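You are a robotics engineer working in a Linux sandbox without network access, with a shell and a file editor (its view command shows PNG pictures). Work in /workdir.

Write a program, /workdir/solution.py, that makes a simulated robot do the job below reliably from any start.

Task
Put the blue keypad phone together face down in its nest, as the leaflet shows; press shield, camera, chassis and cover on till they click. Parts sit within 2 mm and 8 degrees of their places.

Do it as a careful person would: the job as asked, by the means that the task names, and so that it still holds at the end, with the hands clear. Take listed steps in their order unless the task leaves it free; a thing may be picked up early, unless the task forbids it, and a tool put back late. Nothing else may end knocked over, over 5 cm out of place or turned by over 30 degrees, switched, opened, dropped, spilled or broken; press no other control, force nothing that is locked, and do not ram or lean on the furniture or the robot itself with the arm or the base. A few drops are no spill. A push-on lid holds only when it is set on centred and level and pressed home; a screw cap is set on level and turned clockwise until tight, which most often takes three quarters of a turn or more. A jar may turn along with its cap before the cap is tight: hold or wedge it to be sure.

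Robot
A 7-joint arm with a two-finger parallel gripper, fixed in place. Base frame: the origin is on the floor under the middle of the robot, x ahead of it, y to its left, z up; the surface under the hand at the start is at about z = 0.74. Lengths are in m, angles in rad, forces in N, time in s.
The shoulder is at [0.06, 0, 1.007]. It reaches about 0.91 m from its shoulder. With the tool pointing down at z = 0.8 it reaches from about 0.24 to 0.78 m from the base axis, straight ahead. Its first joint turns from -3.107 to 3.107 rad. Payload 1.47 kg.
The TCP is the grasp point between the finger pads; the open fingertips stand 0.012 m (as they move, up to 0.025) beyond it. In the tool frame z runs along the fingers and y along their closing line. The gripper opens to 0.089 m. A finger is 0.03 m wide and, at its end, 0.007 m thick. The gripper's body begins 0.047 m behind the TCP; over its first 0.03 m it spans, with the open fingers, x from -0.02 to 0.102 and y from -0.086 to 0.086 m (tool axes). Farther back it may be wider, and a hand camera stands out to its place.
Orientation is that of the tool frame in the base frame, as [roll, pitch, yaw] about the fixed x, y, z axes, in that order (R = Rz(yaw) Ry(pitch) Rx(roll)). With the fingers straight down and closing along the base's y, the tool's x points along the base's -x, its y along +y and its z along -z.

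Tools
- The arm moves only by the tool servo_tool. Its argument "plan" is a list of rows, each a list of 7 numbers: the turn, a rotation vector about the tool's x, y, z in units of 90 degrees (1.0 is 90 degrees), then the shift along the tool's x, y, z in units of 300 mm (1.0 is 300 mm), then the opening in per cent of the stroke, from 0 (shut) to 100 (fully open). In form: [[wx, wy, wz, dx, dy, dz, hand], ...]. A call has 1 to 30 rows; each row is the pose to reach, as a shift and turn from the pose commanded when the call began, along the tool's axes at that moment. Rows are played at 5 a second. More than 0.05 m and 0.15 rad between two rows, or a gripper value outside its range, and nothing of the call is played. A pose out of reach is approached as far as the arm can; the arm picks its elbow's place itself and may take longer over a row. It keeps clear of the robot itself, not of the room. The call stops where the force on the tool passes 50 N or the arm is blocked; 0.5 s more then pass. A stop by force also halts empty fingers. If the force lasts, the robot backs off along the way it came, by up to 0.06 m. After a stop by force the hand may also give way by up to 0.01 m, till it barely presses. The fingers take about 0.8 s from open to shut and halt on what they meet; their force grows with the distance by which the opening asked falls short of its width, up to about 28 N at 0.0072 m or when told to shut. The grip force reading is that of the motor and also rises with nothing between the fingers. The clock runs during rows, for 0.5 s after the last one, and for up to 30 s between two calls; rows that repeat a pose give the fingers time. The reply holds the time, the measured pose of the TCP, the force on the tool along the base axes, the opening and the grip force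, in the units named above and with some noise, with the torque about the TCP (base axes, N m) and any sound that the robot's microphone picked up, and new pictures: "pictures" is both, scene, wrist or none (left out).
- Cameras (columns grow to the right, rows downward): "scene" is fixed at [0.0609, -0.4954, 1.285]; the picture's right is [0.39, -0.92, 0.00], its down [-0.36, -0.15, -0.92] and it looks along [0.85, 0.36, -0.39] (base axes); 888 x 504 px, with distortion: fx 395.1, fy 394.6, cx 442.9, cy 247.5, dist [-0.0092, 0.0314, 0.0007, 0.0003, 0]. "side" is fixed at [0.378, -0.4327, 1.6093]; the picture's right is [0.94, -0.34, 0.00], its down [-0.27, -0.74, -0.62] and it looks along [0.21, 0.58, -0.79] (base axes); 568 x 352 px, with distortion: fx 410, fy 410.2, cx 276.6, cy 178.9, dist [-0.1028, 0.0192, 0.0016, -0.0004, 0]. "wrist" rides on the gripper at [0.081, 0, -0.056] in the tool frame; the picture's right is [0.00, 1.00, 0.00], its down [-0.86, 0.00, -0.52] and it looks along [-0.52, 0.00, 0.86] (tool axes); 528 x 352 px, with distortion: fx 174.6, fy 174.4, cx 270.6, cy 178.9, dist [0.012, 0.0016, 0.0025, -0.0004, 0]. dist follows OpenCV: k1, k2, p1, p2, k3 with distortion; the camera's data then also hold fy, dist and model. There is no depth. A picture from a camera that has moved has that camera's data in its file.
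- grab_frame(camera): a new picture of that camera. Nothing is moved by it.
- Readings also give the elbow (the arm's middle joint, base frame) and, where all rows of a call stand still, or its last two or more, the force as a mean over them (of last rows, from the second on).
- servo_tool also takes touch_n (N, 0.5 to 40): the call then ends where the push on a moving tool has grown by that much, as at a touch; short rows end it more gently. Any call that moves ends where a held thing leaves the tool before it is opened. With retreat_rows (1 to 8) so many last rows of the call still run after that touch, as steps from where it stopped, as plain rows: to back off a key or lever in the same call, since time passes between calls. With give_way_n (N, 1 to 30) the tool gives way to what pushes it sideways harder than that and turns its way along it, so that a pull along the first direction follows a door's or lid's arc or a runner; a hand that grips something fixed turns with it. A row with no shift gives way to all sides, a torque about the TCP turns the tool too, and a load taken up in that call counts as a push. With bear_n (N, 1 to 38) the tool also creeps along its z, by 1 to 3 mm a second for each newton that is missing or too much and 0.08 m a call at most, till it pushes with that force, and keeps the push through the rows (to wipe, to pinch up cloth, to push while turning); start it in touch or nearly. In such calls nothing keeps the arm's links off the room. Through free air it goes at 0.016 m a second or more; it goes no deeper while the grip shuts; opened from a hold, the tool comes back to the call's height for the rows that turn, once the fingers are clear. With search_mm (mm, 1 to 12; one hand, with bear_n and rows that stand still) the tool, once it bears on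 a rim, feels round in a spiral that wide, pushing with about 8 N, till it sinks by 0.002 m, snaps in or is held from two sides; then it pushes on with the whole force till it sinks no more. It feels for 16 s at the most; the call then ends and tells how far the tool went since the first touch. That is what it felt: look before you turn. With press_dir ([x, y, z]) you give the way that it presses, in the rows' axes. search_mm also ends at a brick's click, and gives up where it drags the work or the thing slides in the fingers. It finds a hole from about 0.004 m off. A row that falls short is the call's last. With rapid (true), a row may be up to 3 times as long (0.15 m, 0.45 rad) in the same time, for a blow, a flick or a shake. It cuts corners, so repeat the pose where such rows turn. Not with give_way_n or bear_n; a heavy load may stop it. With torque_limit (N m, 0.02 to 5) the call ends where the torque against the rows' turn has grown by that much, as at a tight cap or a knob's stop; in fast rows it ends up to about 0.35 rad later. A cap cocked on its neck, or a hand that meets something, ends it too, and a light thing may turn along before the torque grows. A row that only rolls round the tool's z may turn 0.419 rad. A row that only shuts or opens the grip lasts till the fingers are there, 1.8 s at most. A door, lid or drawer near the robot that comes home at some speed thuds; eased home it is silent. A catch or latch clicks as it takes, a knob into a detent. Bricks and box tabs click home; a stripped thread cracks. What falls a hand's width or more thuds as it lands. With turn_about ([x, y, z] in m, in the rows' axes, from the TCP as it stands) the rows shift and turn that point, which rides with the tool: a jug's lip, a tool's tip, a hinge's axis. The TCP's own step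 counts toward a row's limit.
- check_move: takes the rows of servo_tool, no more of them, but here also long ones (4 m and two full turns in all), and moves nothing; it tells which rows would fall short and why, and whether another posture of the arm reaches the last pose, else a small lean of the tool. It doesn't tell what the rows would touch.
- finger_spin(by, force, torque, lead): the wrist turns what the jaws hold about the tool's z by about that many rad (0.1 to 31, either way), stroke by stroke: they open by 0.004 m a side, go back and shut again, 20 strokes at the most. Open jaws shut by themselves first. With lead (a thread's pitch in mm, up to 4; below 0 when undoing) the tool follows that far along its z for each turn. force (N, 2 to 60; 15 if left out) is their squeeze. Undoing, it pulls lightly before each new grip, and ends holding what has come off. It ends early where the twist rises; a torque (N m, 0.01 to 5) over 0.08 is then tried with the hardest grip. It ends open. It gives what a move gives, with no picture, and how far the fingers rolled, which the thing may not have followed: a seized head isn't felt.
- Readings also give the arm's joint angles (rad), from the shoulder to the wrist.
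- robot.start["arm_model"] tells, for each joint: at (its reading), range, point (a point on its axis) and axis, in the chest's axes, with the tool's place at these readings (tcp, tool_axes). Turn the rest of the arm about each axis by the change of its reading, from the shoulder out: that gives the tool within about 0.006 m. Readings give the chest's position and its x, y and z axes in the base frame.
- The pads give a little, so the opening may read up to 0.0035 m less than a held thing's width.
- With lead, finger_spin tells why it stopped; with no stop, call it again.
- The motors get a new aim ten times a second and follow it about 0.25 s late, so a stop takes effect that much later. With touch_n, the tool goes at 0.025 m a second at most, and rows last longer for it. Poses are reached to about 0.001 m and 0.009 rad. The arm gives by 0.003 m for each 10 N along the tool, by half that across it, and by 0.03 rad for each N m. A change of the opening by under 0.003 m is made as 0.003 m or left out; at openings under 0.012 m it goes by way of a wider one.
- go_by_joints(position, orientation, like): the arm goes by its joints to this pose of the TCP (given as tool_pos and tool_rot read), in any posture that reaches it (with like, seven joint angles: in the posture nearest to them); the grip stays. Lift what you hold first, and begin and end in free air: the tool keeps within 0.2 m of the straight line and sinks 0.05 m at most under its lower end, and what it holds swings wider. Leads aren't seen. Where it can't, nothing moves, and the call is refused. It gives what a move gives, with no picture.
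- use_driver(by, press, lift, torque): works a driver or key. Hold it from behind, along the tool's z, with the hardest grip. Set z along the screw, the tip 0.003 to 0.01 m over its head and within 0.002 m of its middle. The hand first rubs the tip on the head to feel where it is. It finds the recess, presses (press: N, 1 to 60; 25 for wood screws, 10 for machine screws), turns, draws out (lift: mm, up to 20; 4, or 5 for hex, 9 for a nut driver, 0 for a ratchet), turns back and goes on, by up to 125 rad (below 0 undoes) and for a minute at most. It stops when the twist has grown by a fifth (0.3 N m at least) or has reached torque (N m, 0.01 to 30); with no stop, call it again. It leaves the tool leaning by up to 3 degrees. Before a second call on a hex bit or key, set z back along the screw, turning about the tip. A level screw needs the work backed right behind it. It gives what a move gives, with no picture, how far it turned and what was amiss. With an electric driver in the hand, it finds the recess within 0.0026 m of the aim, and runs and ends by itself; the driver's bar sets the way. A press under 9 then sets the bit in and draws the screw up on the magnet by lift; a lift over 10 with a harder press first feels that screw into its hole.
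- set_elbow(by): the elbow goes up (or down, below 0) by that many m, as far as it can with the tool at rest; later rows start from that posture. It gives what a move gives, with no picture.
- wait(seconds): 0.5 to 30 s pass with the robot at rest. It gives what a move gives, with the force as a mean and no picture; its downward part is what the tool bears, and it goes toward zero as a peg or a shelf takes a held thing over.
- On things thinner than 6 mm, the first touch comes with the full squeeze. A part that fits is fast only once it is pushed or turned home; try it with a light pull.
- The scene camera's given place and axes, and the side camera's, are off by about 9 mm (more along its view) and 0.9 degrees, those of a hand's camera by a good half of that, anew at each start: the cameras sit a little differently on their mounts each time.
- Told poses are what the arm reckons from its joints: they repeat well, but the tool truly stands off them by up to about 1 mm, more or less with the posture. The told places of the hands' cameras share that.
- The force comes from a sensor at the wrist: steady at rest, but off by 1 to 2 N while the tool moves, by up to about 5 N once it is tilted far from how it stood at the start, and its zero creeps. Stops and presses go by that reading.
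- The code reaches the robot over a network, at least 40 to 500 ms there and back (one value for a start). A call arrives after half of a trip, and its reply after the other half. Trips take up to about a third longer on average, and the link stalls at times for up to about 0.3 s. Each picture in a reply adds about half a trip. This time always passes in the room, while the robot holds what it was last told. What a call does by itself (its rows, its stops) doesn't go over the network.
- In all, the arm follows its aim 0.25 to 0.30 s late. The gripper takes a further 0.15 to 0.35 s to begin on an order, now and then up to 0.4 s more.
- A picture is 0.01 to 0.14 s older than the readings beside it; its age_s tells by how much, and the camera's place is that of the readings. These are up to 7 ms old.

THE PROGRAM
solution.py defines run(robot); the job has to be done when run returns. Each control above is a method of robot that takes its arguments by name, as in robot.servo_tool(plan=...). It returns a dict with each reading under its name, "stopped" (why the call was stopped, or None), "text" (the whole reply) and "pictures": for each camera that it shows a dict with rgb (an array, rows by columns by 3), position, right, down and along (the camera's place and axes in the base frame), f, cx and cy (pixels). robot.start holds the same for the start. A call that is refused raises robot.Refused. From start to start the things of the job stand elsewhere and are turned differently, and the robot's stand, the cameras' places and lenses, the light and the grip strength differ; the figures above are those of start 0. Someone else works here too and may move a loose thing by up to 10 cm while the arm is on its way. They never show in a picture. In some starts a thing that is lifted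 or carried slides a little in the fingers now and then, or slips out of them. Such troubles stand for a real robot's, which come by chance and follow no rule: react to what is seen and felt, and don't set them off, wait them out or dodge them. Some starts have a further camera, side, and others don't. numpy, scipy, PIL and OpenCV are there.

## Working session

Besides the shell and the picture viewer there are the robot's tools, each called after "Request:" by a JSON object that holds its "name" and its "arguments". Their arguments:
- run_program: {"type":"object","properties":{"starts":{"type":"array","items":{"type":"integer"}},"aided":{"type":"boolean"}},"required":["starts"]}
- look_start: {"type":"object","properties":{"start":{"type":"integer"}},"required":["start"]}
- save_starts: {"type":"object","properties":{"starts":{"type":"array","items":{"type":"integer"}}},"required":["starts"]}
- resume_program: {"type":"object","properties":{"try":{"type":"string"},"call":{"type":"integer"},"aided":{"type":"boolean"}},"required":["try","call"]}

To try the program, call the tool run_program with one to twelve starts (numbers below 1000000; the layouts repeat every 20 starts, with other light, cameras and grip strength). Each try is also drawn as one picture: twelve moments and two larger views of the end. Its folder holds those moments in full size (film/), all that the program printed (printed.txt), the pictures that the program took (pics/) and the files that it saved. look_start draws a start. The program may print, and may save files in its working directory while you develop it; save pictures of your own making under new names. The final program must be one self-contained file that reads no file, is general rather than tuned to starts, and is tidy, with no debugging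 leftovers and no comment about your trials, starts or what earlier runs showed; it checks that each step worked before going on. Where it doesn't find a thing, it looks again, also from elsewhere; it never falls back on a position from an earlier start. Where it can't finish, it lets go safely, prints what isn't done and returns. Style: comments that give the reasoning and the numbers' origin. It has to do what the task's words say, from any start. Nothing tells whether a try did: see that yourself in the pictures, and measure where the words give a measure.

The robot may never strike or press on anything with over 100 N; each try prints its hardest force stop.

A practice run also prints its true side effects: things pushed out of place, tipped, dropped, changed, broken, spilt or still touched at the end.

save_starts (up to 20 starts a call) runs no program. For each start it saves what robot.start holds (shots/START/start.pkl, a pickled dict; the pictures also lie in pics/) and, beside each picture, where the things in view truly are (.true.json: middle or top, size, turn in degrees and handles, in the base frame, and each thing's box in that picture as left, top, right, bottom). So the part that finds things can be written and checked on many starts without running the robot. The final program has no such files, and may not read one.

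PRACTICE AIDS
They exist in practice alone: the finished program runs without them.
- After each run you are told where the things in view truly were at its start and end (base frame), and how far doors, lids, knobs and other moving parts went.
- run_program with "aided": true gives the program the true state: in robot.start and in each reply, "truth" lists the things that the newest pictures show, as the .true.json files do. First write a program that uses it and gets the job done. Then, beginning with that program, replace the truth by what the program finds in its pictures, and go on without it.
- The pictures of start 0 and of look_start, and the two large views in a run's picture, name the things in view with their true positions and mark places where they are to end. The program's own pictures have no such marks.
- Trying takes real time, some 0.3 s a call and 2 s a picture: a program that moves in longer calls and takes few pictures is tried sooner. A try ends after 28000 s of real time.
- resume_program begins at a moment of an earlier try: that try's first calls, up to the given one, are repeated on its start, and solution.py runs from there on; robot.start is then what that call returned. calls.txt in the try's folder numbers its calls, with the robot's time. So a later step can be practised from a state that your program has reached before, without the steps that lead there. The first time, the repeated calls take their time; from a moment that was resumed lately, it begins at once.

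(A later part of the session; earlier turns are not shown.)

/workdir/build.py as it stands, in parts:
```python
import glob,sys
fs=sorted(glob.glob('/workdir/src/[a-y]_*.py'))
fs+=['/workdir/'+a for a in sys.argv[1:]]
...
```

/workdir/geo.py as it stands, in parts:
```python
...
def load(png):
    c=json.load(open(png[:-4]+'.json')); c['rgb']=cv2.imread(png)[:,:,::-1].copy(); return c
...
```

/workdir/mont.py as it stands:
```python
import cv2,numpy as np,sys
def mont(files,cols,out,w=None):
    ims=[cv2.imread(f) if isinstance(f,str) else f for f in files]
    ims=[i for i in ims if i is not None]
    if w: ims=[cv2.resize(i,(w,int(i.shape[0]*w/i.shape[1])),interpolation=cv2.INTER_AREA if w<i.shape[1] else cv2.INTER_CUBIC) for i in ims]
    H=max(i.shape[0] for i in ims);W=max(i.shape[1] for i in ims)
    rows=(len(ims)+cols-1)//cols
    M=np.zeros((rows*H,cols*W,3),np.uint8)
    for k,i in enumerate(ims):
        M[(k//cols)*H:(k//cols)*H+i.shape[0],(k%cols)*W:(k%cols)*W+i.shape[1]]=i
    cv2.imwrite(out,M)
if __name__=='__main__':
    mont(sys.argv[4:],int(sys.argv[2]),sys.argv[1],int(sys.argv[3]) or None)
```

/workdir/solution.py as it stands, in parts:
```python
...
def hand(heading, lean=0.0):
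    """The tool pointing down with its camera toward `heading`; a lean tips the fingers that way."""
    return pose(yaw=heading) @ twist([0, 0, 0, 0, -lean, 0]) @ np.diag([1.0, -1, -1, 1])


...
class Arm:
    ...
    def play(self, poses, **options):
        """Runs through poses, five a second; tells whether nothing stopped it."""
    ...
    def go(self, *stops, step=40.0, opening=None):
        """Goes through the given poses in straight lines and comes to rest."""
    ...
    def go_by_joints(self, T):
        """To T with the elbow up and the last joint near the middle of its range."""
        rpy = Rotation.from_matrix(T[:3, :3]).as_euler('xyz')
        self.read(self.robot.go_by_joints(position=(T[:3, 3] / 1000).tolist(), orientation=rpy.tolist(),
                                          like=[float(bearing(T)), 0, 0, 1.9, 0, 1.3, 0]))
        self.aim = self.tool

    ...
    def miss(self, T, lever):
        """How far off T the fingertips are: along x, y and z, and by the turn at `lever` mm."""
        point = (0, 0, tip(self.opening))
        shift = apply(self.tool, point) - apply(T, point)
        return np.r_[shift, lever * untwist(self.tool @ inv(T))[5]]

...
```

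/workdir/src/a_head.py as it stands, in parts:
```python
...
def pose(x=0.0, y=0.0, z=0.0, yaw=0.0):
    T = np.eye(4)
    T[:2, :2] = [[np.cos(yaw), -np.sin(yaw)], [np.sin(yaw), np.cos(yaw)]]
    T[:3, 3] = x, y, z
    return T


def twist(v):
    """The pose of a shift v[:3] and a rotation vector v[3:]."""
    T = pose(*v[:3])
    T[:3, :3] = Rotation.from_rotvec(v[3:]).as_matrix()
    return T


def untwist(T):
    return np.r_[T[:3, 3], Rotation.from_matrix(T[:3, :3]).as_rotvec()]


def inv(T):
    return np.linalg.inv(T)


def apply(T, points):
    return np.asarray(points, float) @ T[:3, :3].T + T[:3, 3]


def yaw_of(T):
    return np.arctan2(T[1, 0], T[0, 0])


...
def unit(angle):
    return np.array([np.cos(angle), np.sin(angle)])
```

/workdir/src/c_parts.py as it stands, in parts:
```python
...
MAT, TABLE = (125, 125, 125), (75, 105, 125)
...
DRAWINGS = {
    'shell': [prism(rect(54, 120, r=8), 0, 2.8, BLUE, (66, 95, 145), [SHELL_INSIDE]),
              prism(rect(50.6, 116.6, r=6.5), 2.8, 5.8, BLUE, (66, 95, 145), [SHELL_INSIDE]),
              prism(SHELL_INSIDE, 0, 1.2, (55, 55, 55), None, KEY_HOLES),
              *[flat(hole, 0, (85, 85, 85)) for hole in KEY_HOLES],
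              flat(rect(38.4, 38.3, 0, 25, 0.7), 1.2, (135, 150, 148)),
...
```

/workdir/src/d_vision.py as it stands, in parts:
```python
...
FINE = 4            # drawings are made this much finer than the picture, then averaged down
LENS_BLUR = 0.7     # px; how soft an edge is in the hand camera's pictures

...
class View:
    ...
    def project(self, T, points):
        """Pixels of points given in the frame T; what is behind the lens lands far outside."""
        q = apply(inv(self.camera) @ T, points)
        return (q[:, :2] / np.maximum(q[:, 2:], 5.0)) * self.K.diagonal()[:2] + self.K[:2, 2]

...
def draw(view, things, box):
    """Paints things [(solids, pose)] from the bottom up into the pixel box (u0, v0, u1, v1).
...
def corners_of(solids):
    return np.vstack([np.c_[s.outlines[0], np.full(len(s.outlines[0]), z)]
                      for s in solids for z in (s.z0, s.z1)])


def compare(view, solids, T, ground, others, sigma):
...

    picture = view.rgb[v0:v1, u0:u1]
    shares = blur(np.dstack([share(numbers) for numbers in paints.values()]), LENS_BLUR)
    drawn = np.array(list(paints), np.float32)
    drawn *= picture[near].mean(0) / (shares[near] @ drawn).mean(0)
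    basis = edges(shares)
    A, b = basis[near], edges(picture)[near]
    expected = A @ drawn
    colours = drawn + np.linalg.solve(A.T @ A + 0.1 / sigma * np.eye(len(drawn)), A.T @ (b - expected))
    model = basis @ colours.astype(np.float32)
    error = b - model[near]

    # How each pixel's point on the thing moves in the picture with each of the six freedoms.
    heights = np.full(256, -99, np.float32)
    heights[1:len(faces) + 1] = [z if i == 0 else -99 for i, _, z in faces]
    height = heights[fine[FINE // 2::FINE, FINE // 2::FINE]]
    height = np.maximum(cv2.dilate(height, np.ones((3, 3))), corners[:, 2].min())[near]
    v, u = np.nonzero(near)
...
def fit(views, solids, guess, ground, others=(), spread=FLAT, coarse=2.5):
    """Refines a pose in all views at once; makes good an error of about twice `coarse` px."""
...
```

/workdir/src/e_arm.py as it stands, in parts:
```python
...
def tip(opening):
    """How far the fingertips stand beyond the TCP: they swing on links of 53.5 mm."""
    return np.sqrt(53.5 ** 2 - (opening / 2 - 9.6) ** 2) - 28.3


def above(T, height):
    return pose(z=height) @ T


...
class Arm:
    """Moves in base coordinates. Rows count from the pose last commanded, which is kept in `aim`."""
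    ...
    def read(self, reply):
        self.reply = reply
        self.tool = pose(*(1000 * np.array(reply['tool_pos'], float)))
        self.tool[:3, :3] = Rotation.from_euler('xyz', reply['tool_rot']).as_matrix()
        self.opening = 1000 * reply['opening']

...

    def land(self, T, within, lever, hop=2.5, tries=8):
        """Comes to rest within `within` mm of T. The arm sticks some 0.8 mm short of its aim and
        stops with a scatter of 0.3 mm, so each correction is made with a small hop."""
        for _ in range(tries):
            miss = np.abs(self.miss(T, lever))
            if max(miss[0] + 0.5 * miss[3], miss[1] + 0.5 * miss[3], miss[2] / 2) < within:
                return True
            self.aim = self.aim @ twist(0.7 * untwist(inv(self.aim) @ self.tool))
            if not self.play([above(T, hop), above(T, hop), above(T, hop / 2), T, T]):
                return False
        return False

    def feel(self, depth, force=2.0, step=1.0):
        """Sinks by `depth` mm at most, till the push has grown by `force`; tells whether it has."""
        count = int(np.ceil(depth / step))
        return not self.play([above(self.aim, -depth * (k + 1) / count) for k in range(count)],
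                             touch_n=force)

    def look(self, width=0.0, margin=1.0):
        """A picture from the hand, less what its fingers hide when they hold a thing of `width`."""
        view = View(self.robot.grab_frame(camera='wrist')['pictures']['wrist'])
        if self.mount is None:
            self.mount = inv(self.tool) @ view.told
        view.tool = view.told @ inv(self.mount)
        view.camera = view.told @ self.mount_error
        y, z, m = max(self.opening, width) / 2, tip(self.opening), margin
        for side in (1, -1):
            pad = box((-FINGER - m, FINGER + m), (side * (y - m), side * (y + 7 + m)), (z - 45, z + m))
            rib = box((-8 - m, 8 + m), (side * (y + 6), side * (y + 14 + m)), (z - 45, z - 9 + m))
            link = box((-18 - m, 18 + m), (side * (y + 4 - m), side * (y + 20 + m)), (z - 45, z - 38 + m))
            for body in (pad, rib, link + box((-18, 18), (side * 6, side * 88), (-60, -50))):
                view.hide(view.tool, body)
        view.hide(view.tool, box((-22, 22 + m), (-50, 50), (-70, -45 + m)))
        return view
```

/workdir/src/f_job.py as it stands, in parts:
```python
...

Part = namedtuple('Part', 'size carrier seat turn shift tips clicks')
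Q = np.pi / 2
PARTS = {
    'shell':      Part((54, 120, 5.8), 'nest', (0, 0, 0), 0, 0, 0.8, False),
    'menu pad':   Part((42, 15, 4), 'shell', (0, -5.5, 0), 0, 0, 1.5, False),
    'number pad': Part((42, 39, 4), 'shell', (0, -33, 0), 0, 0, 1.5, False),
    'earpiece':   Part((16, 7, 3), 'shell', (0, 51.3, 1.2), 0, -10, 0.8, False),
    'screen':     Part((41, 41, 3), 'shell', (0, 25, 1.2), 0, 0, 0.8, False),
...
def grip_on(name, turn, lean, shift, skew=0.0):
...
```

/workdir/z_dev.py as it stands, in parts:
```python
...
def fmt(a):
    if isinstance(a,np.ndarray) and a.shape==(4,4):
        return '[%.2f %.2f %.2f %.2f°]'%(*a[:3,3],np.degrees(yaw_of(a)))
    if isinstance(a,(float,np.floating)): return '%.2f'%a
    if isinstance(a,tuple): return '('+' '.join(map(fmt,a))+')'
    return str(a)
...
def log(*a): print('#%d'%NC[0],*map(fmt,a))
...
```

View /tmp/m.png

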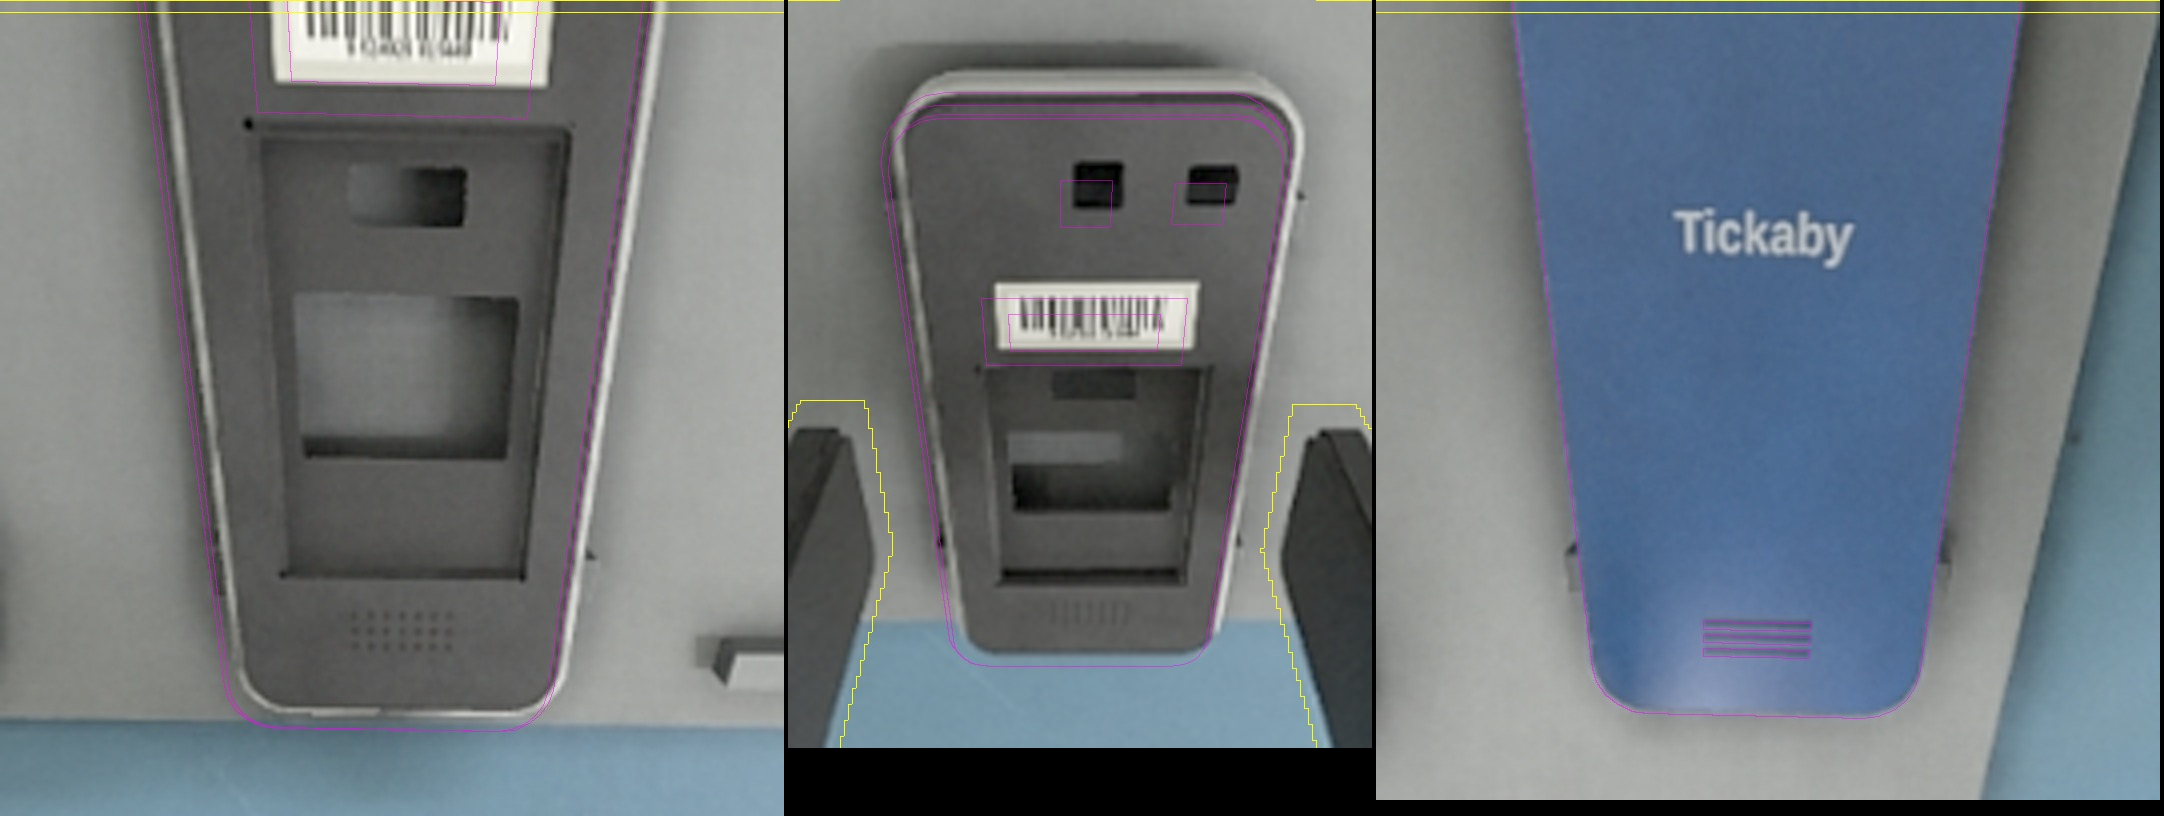

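```bash
cd /workdir && cat > dev2.py <<'E'
import pickle,glob,sys,time,types
for f in sorted(glob.glob('/workdir/src/[a-y]_*.py')): exec(open(f).read())
from mont import mont
np.set_printoptions(linewidth=200,suppress=True,precision=2,legacy='1.25')
def P(a): return '[%.2f %.2f %.2f %.2f°]'%(*a[:3,3],np.degrees(yaw_of(a)))
def D(A,B): return untwist(inv(A)@B)*[1,1,1,57.3,57.3,57.3]
_c={}
def recs(run):
    if run not in _c: _c[run]={r['call']:r for r in pickle.load(open(glob.glob(f'/workdir/runs/{run}*/views.pkl')[0],'rb'))}
    return _c[run]
def V(run,call,X=None,**kw):
    r=recs(run)[call]
    a=Arm.__new__(Arm); a.robot=types.SimpleNamespace(grab_frame=lambda camera:{'pictures':{'wrist':r['pic']}})
    a.mount=r['mount'];a.mount_error=r['X'] if X is None else X;a.opening=r['opening'];a.tool=r['tool']
    return a.look(*r['args'][0],**{**r['args'][1],**kw})
def overlay(v,things,m=22,z=4,gain=1.2,full=False):
    uv=v.project(things[0][1],corners_of(things[0][0]));h,w=v.clear.shape
    u0,v0=np.clip(uv.min(0)-m,0,(w,h)).astype(int);u1,v1=np.clip(uv.max(0)+m,0,(w,h)).astype(int)
    if full: u0,v0,u1,v1=0,0,w,h
    fine,_=draw(v,things,(u0,v0,u1,v1))
    im=cv2.resize(v.rgb[v0:v1,u0:u1],None,fx=FINE,fy=FINE,interpolation=cv2.INTER_CUBIC)
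    im=(255*np.clip(im/255*gain,0,1)**0.65).astype(np.uint8)[:,:,::-1].copy()
    e=(fine!=np.roll(fine,1,0))|(fine!=np.roll(fine,1,1));im[e]=im[e]//2+np.array((127,0,127),np.uint8)
    c=cv2.resize(v.clear[v0:v1,u0:u1],None,fx=FINE,fy=FINE,interpolation=cv2.INTER_NEAREST);im[(c!=np.roll(c,1,0))|(c!=np.roll(c,1,1))]=(0,255,255)
    return im if z==FINE else cv2.resize(im,None,fx=z/FINE,fy=z/FINE,interpolation=cv2.INTER_AREA)
def gridded(v,T,size,scale=0.15,step=10,gain=1.2,gam=0.6):
    w,h=(int(round(s/scale)) for s in size)
    tp=np.array([[scale,0,-scale*(w-1)/2],[0,-scale,scale*(h-1)/2],[0,0,0],[0,0,1]])
    H=v.K@(inv(v.camera)@T)[:3]@tp
    im=cv2.warpPerspective(v.rgb,H,(w,h),flags=cv2.INTER_CUBIC|cv2.WARP_INVERSE_MAP)
    im=np.clip(255*np.clip(im/255*gain,0,1)**gam,0,255).astype(np.uint8)[:,:,::-1].copy()
    if step:
      for x in np.arange(-200,200,step):
        for y in np.arange(-200,200,step):
            u,vv=int(round((w-1)/2+x/scale)),int(round((h-1)/2-y/scale))
            if 0<=u<w and 0<=vv<h: cv2.drawMarker(im,(u,vv),(255,0,255) if x or y else (0,255,255),cv2.MARKER_CROSS,5 if x and y else 11)
    return im
def row(ims,out='/tmp/m.png',maxw=1800):
    rows=[[]];x=0
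    for i in ims:
        if x+i.shape[1]>maxw and rows[-1]: rows.append([]);x=0
        rows[-1].append(i);x+=i.shape[1]+4
    R=[]
    for r in rows:
        H=max(i.shape[0] for i in r);R.append(np.hstack([cv2.copyMakeBorder(i,0,H-i.shape[0]+4,0,4,0) for i in r]))
    W=max(r.shape[1] for r in R)
    cv2.imwrite(out,np.vstack([cv2.copyMakeBorder(r,0,0,0,W-r.shape[1],0) for r in R]))
def tag(im,t): 
    im=im.copy();cv2.putText(im,t,(3,14),0,0.5,(0,0,0),3);cv2.putText(im,t,(3,14),0,0.5,(0,255,0),1);return im
E
python - <<'E'
import re
s=open('/workdir/src/d_vision.py').read()
s=s.replace("""    colours = drawn + np.linalg.solve(A.T @ A + 0.1 / sigma * np.eye(len(drawn)), A.T @ (b - expected))
""","""    # Far from the right pose, free colours could fit by swapping light and dark, so the coarse
    # steps keep close to the drawing's own.
    stiff = np.diag(0.1 / sigma + max(sigma - 1, 0) * np.square(A).sum(0))
    colours = drawn + np.linalg.solve(A.T @ A + stiff, A.T @ (b - expected))
""")
open('/workdir/src/d_vision.py','w').write(s)
E
cat > t1.py <<'E'
from dev2 import *
rng=np.random.default_rng(0)
L={'shell':(27,520.56,150.21,-99.63),'menu pad':(60,522.97,-149.74,-73.78),'number pad':(91,686.89,-175.13,-73.76),'earpiece':(128,592.43,-126.45,-73.65),'screen':(164,665.56,-103.19,-73.77),'board':(194,551.43,324.02,-100.19),'camera':(229,607.14,-177.18,-73.97),'shield':(274,708.01,-249.18,-73.89),'motor':(317,635.87,-278.16,-90),'torch':(353,621.91,-228.42,-73.84),'SIM':(393,564.04,-291.24,-73.59),'speaker':(431,543.98,-221.64,-73.59),'chassis':(464,535.5,237.8,-100.1),'battery':(505,653.03,134.96,-100.19),'cover':(537,676,263,-10.2)}
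for n,(c,x,y,a) in L.items():
    v=V('008',c);T=pose(x,y,754.9,np.radians(a))
    f0=fit([v],DRAWINGS[n],T,MAT,coarse=4)
    out=[]
    t=time.time()
    for co in (2.5,4):
      for d in (2,3.5):
        ok=0
        for k in range(6):
            f=fit([v],DRAWINGS[n],f0.pose@pose(*(d*unit(k*1.05+.3)),0,rng.normal()*1/max(PARTS[n].size)),MAT,coarse=co)
            ok+=np.linalg.norm(f.pose[:2,3]-f0.pose[:2,3])<.25
        out.append(ok)
    print(n,P(f0.pose),round(f0.score,2),out,round((time.time()-t)/24,2))
E
python t1.py
```

```text
shell [520.58 150.26 754.90 -99.62°] 0.57 [6, 6, 6, 6] 0.2
menu pad [522.97 -149.75 754.90 -73.83°] 0.66 [6, 6, 6, 6] 0.04
number pad [686.92 -175.12 754.91 -73.78°] 0.92 [6, 6, 6, 6] 0.07
earpiece [592.42 -126.46 754.90 -73.70°] 0.9 [6, 4, 6, 6] 0.02
screen [665.61 -103.17 754.91 -73.79°] 0.88 [6, 6, 6, 6] 0.06
board [551.42 324.04 754.90 -100.19°] 0.68 [6, 5, 6, 6] 0.22
camera [607.14 -177.20 754.90 -73.78°] 0.91 [6, 6, 6, 6] 0.02
shield [708.00 -249.19 754.90 -73.74°] 0.78 [6, 4, 6, 6] 0.03
motor [635.86 -278.18 754.90 -89.63°] 0.83 [6, 6, 6, 6] 0.02
torch [621.91 -228.40 754.90 -74.15°] 0.95 [6, 6, 6, 6] 0.02
SIM [564.03 -291.22 754.90 -73.84°] 0.78 [6, 6, 6, 6] 0.03
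speaker [543.98 -221.62 754.90 -73.63°] 0.91 [6, 6, 6, 6] 0.02
chassis [536.25 237.28 754.89 -100.11°] 0.62 [6, 1, 6, 6] 0.18
battery [653.06 134.98 754.90 -100.19°] 0.72 [6, 6, 6, 6] 0.07
cover [675.96 263.30 754.90 -10.18°] 0.21 [6, 4, 6, 6] 0.19
```

```bash
cd /workdir && cat > x_land.py <<'E'
np.set_printoptions(linewidth=250,suppress=True,precision=2,legacy='1.25')
def run(robot):
    arm=Arm(robot); rng=np.random.default_rng(1)
    arm.go_by_joints(pose(450,0,950)@hand(0))
    for (x,y,h) in [(640,-10,0),(480,480,0.8)]:
        T=pose(x,y,860)@hand(h)
        arm.go(T)
        def sh(dx,dy,dz): return pose(dx,dy,dz)@T
        S={'hop2.5':[sh(0,0,2.5),sh(0,0,2.5),sh(0,0,1.2),T,T],
           'hop8':[sh(0,0,8),sh(0,0,8),sh(0,0,4),sh(0,0,1.5),T,T],
           'slow':[sh(0,0,3),sh(0,0,3)]+[sh(0,0,z) for z in np.linspace(3,0,10)]+[T],
           'spiral':[sh(*(r*unit(k*1.57)),r) for k,r in enumerate(np.linspace(3,0,14))]+[T],
           'diag':[sh(2,2,3),sh(2,2,3),sh(1,1,1.5),T,T],
           'hold':[sh(0,0,2.5),sh(0,0,2.5),sh(0,0,1.2)]+[T]*15,
           }
        for n,s in S.items():
            M=[]
            for k in range(10):
                arm.play(s); M.append(arm.miss(T,60))
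            M=np.array(M); print(x,n,'mean',M.mean(0),'sd',M.std(0)); print('    x',M[:,0],'y',M[:,1])
        # small steps without a hop
        for ax in (0,1):
            out=[]
            for d in list(np.arange(0,2.01,.25))+list(np.arange(2,-.01,-.25)):
                arm.play([sh(*(d*np.eye(3)[ax]))]*2); out.append(arm.miss(T,60)[:3])
            print('creep',ax); print(np.array(out).T)
E
python - <<'E'
import glob
fs=sorted(glob.glob('/workdir/src/[a-e]_*.py'))+['/workdir/x_land.py']
open('/workdir/solution.py','w').write('\n'.join(open(f).read() for f in fs))
E
```

```text
(no output)
```

Request:
{"name": "run_program", "arguments": {"starts": [14], "aided": true}}

```text
start 14: the program crashed; ended at 227 s after 100 calls; force stops 1, the hardest at 74 N; side effects: none; picture: runs/009_start14/film.png
truly, at the start (base frame, m): blue front shell middle [0.52, 0.151, 0.756], turned -100.0 degrees; white number pad middle [0.686, -0.174, 0.755], turned -74.0 degrees; green menu pad middle [0.523, -0.149, 0.755], turned -74.0 degrees; long green board middle [0.551, 0.324, 0.754], turned -100.0 degrees; small screen module middle [0.665, -0.102, 0.754], turned -74.0 degrees; black earpiece middle [0.592, -0.126, 0.754], turned -74.0 degrees; white torch module middle [0.622, -0.228, 0.755], turned -74.0 degrees; coin motor middle [0.636, -0.277, 0.755], turned -74.0 degrees; ringer speaker middle [0.544, -0.221, 0.755], turned -74.0 degrees; yellow sim card middle [0.564, -0.29, 0.753], turned -74.0 degrees; small grey battery middle [0.652, 0.136, 0.756], turned -100.0 degrees; steel board shield middle [0.708, -0.248, 0.755], turned -74.0 degrees; square camera middle [0.607, -0.177, 0.755], turned -74.0 degrees; rear chassis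 middle [0.535, 0.238, 0.757], turned -100.0 degrees; blue battery cover middle [0.675, 0.264, 0.756], turned -10.0 degrees; housing rest middle [0.59, 0.228, 0.746], turned -100.0 degrees
truly, at the end (base frame, m): blue front shell middle [0.52, 0.151, 0.756], turned -100.0 degrees; white number pad middle [0.686, -0.174, 0.755], turned -74.0 degrees; green menu pad middle [0.523, -0.149, 0.755], turned -74.0 degrees; long green board middle [0.551, 0.324, 0.754], turned -100.0 degrees; small screen module middle [0.665, -0.102, 0.754], turned -74.0 degrees; black earpiece middle [0.592, -0.126, 0.754], turned -74.0 degrees; white torch module middle [0.622, -0.228, 0.755], turned -74.0 degrees; coin motor middle [0.636, -0.277, 0.755], turned -74.0 degrees; ringer speaker middle [0.544, -0.221, 0.755], turned -74.0 degrees; yellow sim card middle [0.564, -0.29, 0.753], turned -74.0 degrees; small grey battery middle [0.652, 0.136, 0.756], turned -100.0 degrees; steel board shield middle [0.708, -0.248, 0.755], turned -74.0 degrees; square camera middle [0.607, -0.177, 0.755], turned -74.0 degrees; rear chassis middle [0.535, 0.238, 0.757], turned -100.0 degrees; blue battery cover middle [0.675, 0.264, 0.756], turned -10.0 degrees; housing rest middle [0.59, 0.228, 0.746], turned -100.0 degrees
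640 hop2.5 mean [0.59 1.02 0.87 0.12] sd [0.29 0.1  0.21 0.  ]
    x [0.34 0.34 0.44 0.54 0.64 0.74 0.94 1.04 0.84 0.04] y [1.07 1.17 1.07 0.97 0.87 0.97 0.97 0.87 1.07 1.17]
640 hop8 mean [0.29 0.91 1.   0.12] sd [0.19 0.08 0.26 0.  ]
    x [ 0.04  0.44  0.14  0.34  0.44  0.34  0.54  0.24 -0.06  0.44] y [0.97 0.87 0.87 0.77 0.97 0.97 0.97 0.97 0.97 0.77]
640 slow mean [0.18 0.69 0.89 0.12] sd [0.25 0.07 0.23 0.  ]
    x [ 0.04  0.84  0.34  0.34  0.04  0.04  0.04  0.14  0.04 -0.06] y [0.87 0.57 0.67 0.67 0.67 0.67 0.67 0.67 0.77 0.67]
640 spiral mean [0.38 0.97 0.89 0.12] sd [0.26 0.32 0.32 0.  ]
    x [ 0.34  0.54  0.14  0.64  0.74  0.44  0.24 -0.16  0.24  0.64] y [1.47 1.17 0.67 1.07 0.97 1.37 1.07 0.67 0.87 0.37]
640 diag mean [0.39 0.91 0.75 0.12] sd [0.35 0.27 0.3  0.  ]
    x [ 0.34 -0.06  0.14  0.14  0.34  0.54  1.04 -0.06  0.84  0.64] y [0.57 0.97 0.47 0.97 1.17 1.37 1.17 0.77 0.67 0.97]
640 hold mean [0.73 1.17 0.72 0.12] sd [0.14 0.   0.23 0.  ]
    x [0.64 0.64 0.64 0.54 0.54 0.84 0.84 0.84 0.84 0.94] y [1.17 1.17 1.17 1.17 1.17 1.17 1.17 1.17 1.17 1.17]
creep 0
[[0.94 0.94 0.94 0.94 0.94 0.94 1.94 1.84 1.84 1.84 1.84 1.84 1.84 1.84 0.64 0.74 0.74 0.74]
 [1.17 1.17 1.17 1.17 1.17 1.17 0.67 0.67 0.67 0.67 0.67 0.67 0.67 0.67 1.07 1.07 1.07 1.07]
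 [0.7  0.7  0.7  0.7  0.7  0.7  0.8  0.9  0.9  0.9  0.9  0.9  0.9  0.9  0.7  0.7  0.7  0.7 ]]
creep 1
[[0.74 0.74 0.74 0.74 0.04 0.14 0.14 0.14 0.14 0.14 0.14 0.14 0.14 0.14 0.14 1.04 0.94 0.94]
 [1.07 1.07 1.07 1.07 2.37 2.27 2.27 2.27 2.27 2.27 2.27 2.27 2.27 2.27 2.27 0.97 1.07 1.07]
 [0.7  0.7  0.7  0.7  0.7  0.7  0.7  0.7  0.7  0.7  0.7  0.7  0.7  0.7  0.7  0.7  0.7  0.7 ]]
Traceback (most recent call last):
  File "solution.py", line 585, in run
    arm.play(s); M.append(arm.miss(T,60))
    ~~~~~~~~^^^
  File "solution.py", line 482, in play
    self.read(self.robot.servo_tool(plan=plan, **options))
              ~~~~~~~~~~~~~~~~~~~~~^^^^^^^^^^^^^^^^^^^^^^
Refused: row 1 steps farther than a row can; nothing moved
```

```bash
cd /workdir && tail -5 runs/009_start14/calls.txt | cut -c1-400; ls runs/009_start14/film
```

```text
95 219.5 s servo_tool
96 220.7 s servo_tool
97 221.9 s servo_tool
98 223.2 s servo_tool
99 226.5 s servo_tool
00_0s.png
01_17s.png
02_29s.png
03_48s.png
04_69s.png
05_90s.png
06_106s.png
07_128s.png
08_153s.png
09_181s.png
10_201s.png
11_227s.png
```

View /workdir/runs/009_start14/film.png

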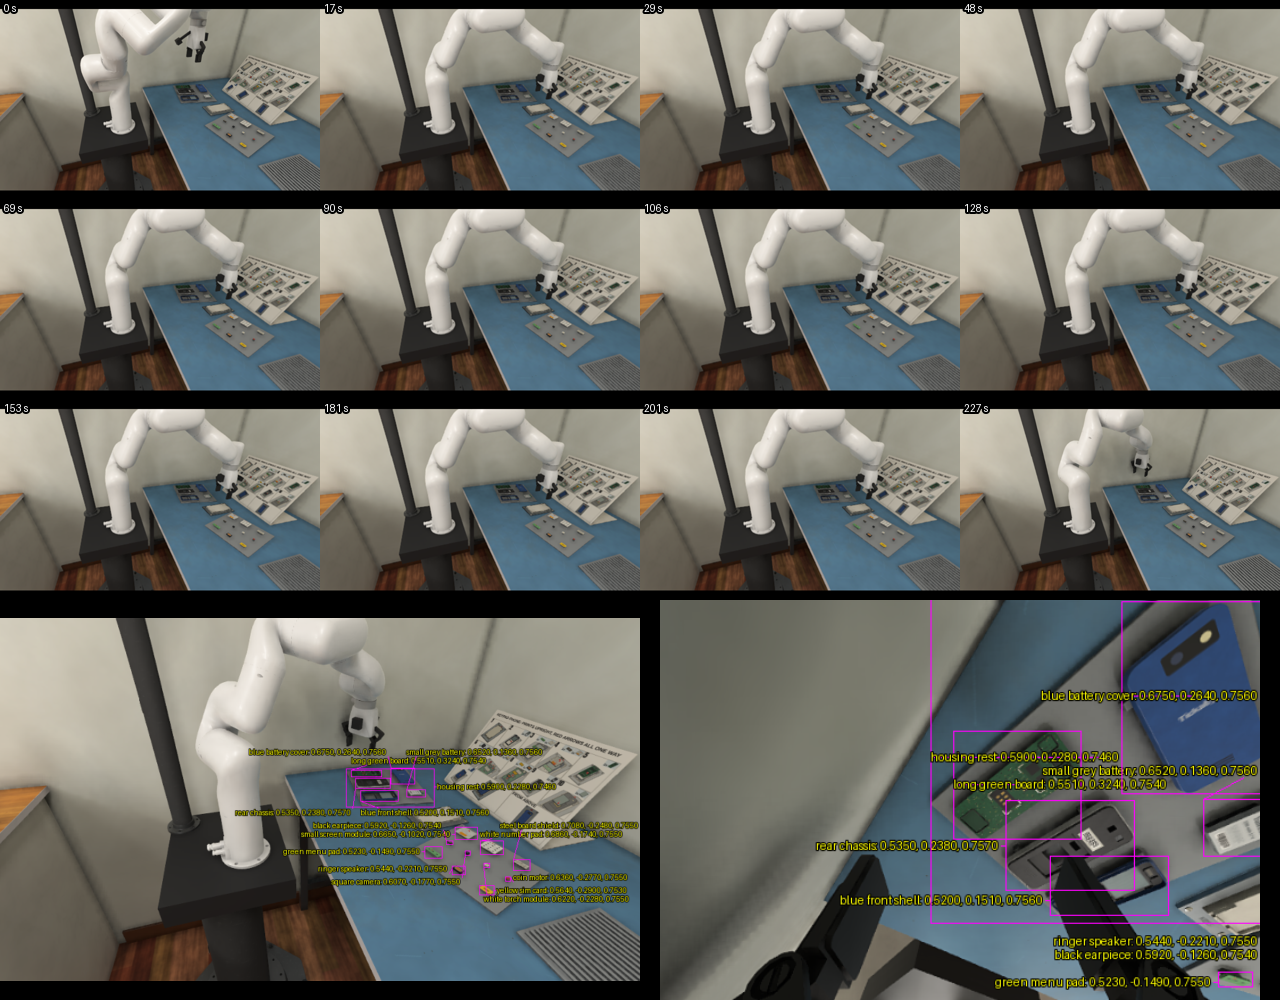

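```bash
cd /workdir && cat > x_land.py <<'E'
np.set_printoptions(linewidth=250,suppress=True,precision=2,legacy='1.25')
def run(robot):
    arm=Arm(robot); rng=np.random.default_rng(1)
    arm.go_by_joints(pose(450,0,950)@hand(0))
    T0=pose(640,-10,860)@hand(0)
    arm.go(T0)
    for n in ['one4','one10','diag5','diag10','roll','slow5']:
        M=[]
        for k in range(16):
            T=pose(*rng.uniform(-1,1,3))@T0
            def sh(dx,dy,dz,r=0): return pose(dx,dy,dz)@T@pose(yaw=r)
            s={'one4':[sh(0,0,4),sh(0,0,4),T,T],
               'one10':[sh(0,0,10),sh(0,0,10),T,T],
               'diag5':[sh(4,4,5),sh(4,4,5),T,T],
               'diag10':[sh(8,8,10),sh(8,8,10),T,T],
               'roll':[sh(4,4,5,.04),sh(4,4,5,.04),T,T],
               'slow5':[sh(4,4,5,.03),sh(4,4,5,.03)]+[sh(4*t,4*t,5*t,.03*t) for t in np.linspace(1,0,10)]+[T]}[n]
            arm.play(s); M.append(arm.miss(T,60))
            if n=='diag10' and k<6: print(np.degrees(arm.reply['joint angles'] if 'joint angles' in arm.reply else arm.reply.get('joints',[0])))
        M=np.array(M); print(n,'mean',M.mean(0),'sd',M.std(0))
    print(list(arm.reply))
E
python - <<'E'
import glob
fs=sorted(glob.glob('/workdir/src/[a-e]_*.py'))+['/workdir/x_land.py']
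open('/workdir/solution.py','w').write('\n'.join(open(f).read() for f in fs))
E
```

```text
(no output)
```

Request:
{"name": "run_program", "arguments": {"starts": [14], "aided": true}}

```text
start 14: the program ran to its end; ended at 190 s after 98 calls; force stops 0; side effects: none; picture: runs/010_start14/film.png
truly, at the start (base frame, m): blue front shell middle [0.52, 0.151, 0.756], turned -100.0 degrees; white number pad middle [0.686, -0.174, 0.755], turned -74.0 degrees; green menu pad middle [0.523, -0.149, 0.755], turned -74.0 degrees; long green board middle [0.551, 0.324, 0.754], turned -100.0 degrees; small screen module middle [0.665, -0.102, 0.754], turned -74.0 degrees; black earpiece middle [0.592, -0.126, 0.754], turned -74.0 degrees; white torch module middle [0.622, -0.228, 0.755], turned -74.0 degrees; coin motor middle [0.636, -0.277, 0.755], turned -74.0 degrees; ringer speaker middle [0.544, -0.221, 0.755], turned -74.0 degrees; yellow sim card middle [0.564, -0.29, 0.753], turned -74.0 degrees; small grey battery middle [0.652, 0.136, 0.756], turned -100.0 degrees; steel board shield middle [0.708, -0.248, 0.755], turned -74.0 degrees; square camera middle [0.607, -0.177, 0.755], turned -74.0 degrees; rear chassis middle [0.535, 0.238, 0.757], turned -100.0 degrees; blue battery cover middle [0.675, 0.264, 0.756], turned -10.0 degrees; housing rest middle [0.59, 0.228, 0.746], turned -100.0 degrees
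truly, at the end (base frame, m): blue front shell middle [0.52, 0.151, 0.756], turned -100.0 degrees; white number pad middle [0.686, -0.174, 0.755], turned -74.0 degrees; green menu pad middle [0.523, -0.149, 0.755], turned -74.0 degrees; long green board middle [0.551, 0.324, 0.754], turned -100.0 degrees; small screen module middle [0.665, -0.102, 0.754], turned -74.0 degrees; black earpiece middle [0.592, -0.126, 0.754], turned -74.0 degrees; white torch module middle [0.622, -0.228, 0.755], turned -74.0 degrees; coin motor middle [0.636, -0.277, 0.755], turned -74.0 degrees; ringer speaker middle [0.544, -0.221, 0.755], turned -74.0 degrees; yellow sim card middle [0.564, -0.29, 0.753], turned -74.0 degrees; small grey battery middle [0.652, 0.136, 0.756], turned -100.0 degrees; steel board shield middle [0.708, -0.248, 0.755], turned -74.0 degrees; square camera middle [0.607, -0.177, 0.755], turned -74.0 degrees; rear chassis middle [0.535, 0.238, 0.757], turned -100.0 degrees; blue battery cover middle [0.675, 0.264, 0.756], turned -10.0 degrees; module rest middle [0.619, -0.199, 0.746], turned -74.0 degrees
one4 mean [0.39 0.87 0.82 0.12] sd [0.19 0.39 0.25 0.  ]
one10 mean [0.38 0.91 0.94 0.12] sd [0.29 0.33 0.26 0.  ]
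diag5 mean [0.33 0.82 1.02 0.12] sd [0.26 0.3  0.18 0.  ]
[-0.29 27.22 -0.69 98.49  0.8  54.2  -1.49]
[-0.4  27.1  -0.69 98.49  0.8  54.2  -1.6 ]
[-0.4  27.27 -0.69 98.32  0.8  54.32 -1.6 ]
[-0.4  27.1  -0.69 98.38  0.8  54.37 -1.6 ]
[-0.4  26.99 -0.69 98.72  0.8  54.09 -1.6 ]
[-0.4  27.22 -0.69 98.32  0.69 54.37 -1.6 ]
diag10 mean [0.34 0.51 1.03 0.12] sd [0.28 0.25 0.25 0.  ]
roll mean [0.3  0.43 0.92 0.04] sd [0.25 0.2  0.25 0.11]
slow5 mean [0.64 0.44 0.92 0.02] sd [0.26 0.3  0.32 0.09]
['stopped', 'text', 'time', 'tool_pos', 'tool_rot', 'contact_force', 'moment', 'opening', 'grip_force', 'joint angles', 'elbow', "joints allow a turn about the tool's z of", 'chest position', 'chest axes', 'truth', 'pictures']
```

```bash
cd /workdir
python - <<'E'
s=open('/workdir/src/e_arm.py').read()
s=s.replace('''    """How far the fingertips stand beyond the TCP: they swing on links of 53.5 mm."""
    return np.sqrt(53.5 ** 2 - (opening / 2 - 9.6) ** 2) - 28.3''','''    """How far the fingertips stand beyond the TCP: they swing on links of 55 mm."""
    return np.sqrt(55 ** 2 - (opening / 2 - 9) ** 2) - 29.85''')
a=s.index('    def land(');b=s.index('    def feel(')
s=s[:a]+'''    def land(self, T, within, lever, tries=24):
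        """Comes to rest about `within` mm from T. The joints move in steps worth 0.5 to 1 mm, which
        leaves a scatter of 0.3 mm, so the hand hops anew till its reading is good."""
        for k in range(tries):
            miss = np.abs(self.miss(T, lever))
            if max(*(miss[:2] + 0.5 * miss[3]), miss[2] / 2) < within * (1 + k / 16):
                return True
            self.aim = self.aim @ twist(0.6 * untwist(inv(self.aim) @ self.tool))
            if not self.play([above(T, 3), above(T, 3), T, T]):
                return False
        return False

'''+s[b:]
s=s.replace('''    def look(self,''','''    def sound_height(self, depth):
        """The height of what the fingertips meet within `depth` mm, or None. A stop may leave them
        a joint's step clear of it, so they go down again, by 1 mm or about 2.5 N."""
        if not self.feel(depth):
            return None
        self.play([above(self.aim, -1)] * 2)
        return self.tool[2, 3] - tip(self.opening)

    def look(self,''')
open('/workdir/src/e_arm.py','w').write(s)

s=open('/workdir/src/f_job.py').read()
a=s.index('Part = namedtuple');b=s.index('BEDS =')
s=s[:a]+'''Part = namedtuple('Part', 'size carrier seat turn shift tips rim clicks')
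Q = np.pi / 2
PARTS = {
    'shell':      Part((54, 120, 5.8), 'nest', (0, 0, 0), 0, 0, 0.3, 4.2, False),
    'menu pad':   Part((42, 15, 4), 'shell', (0, -5.5, 0), 0, 0, 0.3, 5.5, False),
    'number pad': Part((42, 39, 4), 'shell', (0, -33, 0), 0, 0, 0.3, 5.5, False),
    'earpiece':   Part((16, 7, 3), 'shell', (0, 51.3, 1.2), 0, -10, -0.5, 2.5, False),
    'screen':     Part((41, 41, 3), 'shell', (0, 25, 1.2), 0, 0, -0.5, 5.1, False),
    'board':      Part((48, 114, 1), 'shell', (0, 0, 4.3), 0, 0, -2.3, 3.8, False),
    'camera':     Part((9, 9, 5), 'board', (0, 47.3, 1), 0, -8, 1.3, 1.5, True),
    'shield':     Part((30, 16, 3), 'board', (0, 27.2, 1), 0, 0, -0.3, 1.8, True),
    'motor':      Part((10, 10, 4), 'board', (-15.1, 47.3, 1), Q, -7, 0.5, 1.5, False),
    'torch':      Part((10, 8, 5), 'board', (15.1, 47.3, 1), -Q, -7, 0.8, 1.5, False),
    'SIM':        Part((25, 15, 1), 'board', (0, -9, 1), 0, 0, -2.3, 3.9, False),
    'speaker':    Part((22, 15, 4), 'board', (0, -46.3, 1), 0, 0, 0.5, 1.5, False),
    'chassis':    Part((54, 120, 7.6), 'shell', (0, 0, 4), 0, 0, 1.5, 4, True),
    'battery':    Part((34, 50, 5), 'chassis', (0, -9.2, 2.6), 0, 0, 1.2, 5, False),
    'cover':      Part((54, 120, 6), 'chassis', (0, 0, 4.8), 0, 0, 1.5, 4, True),
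}
'''+s[b:]
open('/workdir/src/f_job.py','w').write(s)
E
grep -n "motor\|torch" runs/008_start14/printed.txt | head; python - <<'E'
import sys;sys.path.insert(0,'/workdir')
import os;os.chdir('/workdir')
from dev2 import *
for n,t in (('motor',Q),('motor',-Q)):
    g=grip_on(n,t,0,-7); print(n,t,apply(g.tool,[(0,0,tip(10)),(15,0,25),(-15,0,25),(85,0,-60)]))
E
```

```text
146:#315 cands motor [(0.82, array([ 635., -278.])), (0.65, array([ 636., -278.])), (0.51, array([ 679., -100.])), (0.45, array([ 543., -219.])), (0.44, array([576., 311.]))]
147:#315 grip motor 0 0 0
148:#317 grip motor 0 0 0
149:#319 located motor 0.91 0.82 [635.87 -278.16 755.37 -90.04°] 0.72 [635.87 -278.16 754.77 -90.04°]
161:#350 cands torch [(0.81, array([ 621., -228.])), (0.75, array([ 621., -228.])), (0.59, array([ 621., -228.])), (0.53, array([ 621., -228.])), (0.47, array([ 525., -144.]))]
162:#350 grip torch 0 0 0
163:#353 grip torch 0 0 0
164:#355 located torch 0.78 0.94 [621.91 -228.42 755.37 -73.84°] 0.71 [621.90 -228.42 754.74 -73.99°]
motor 1.5707963267948966 [[  7.   -0.    0.5]
 [ -8.    0.    0.5]
 [ 22.   -0.    0.5]
 [-78.    0.   85.5]]
motor -1.5707963267948966 [[ -7.    0.    0.5]
 [  8.    0.    0.5]
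 [-22.    0.    0.5]
 [ 78.    0.   85.5]]
```

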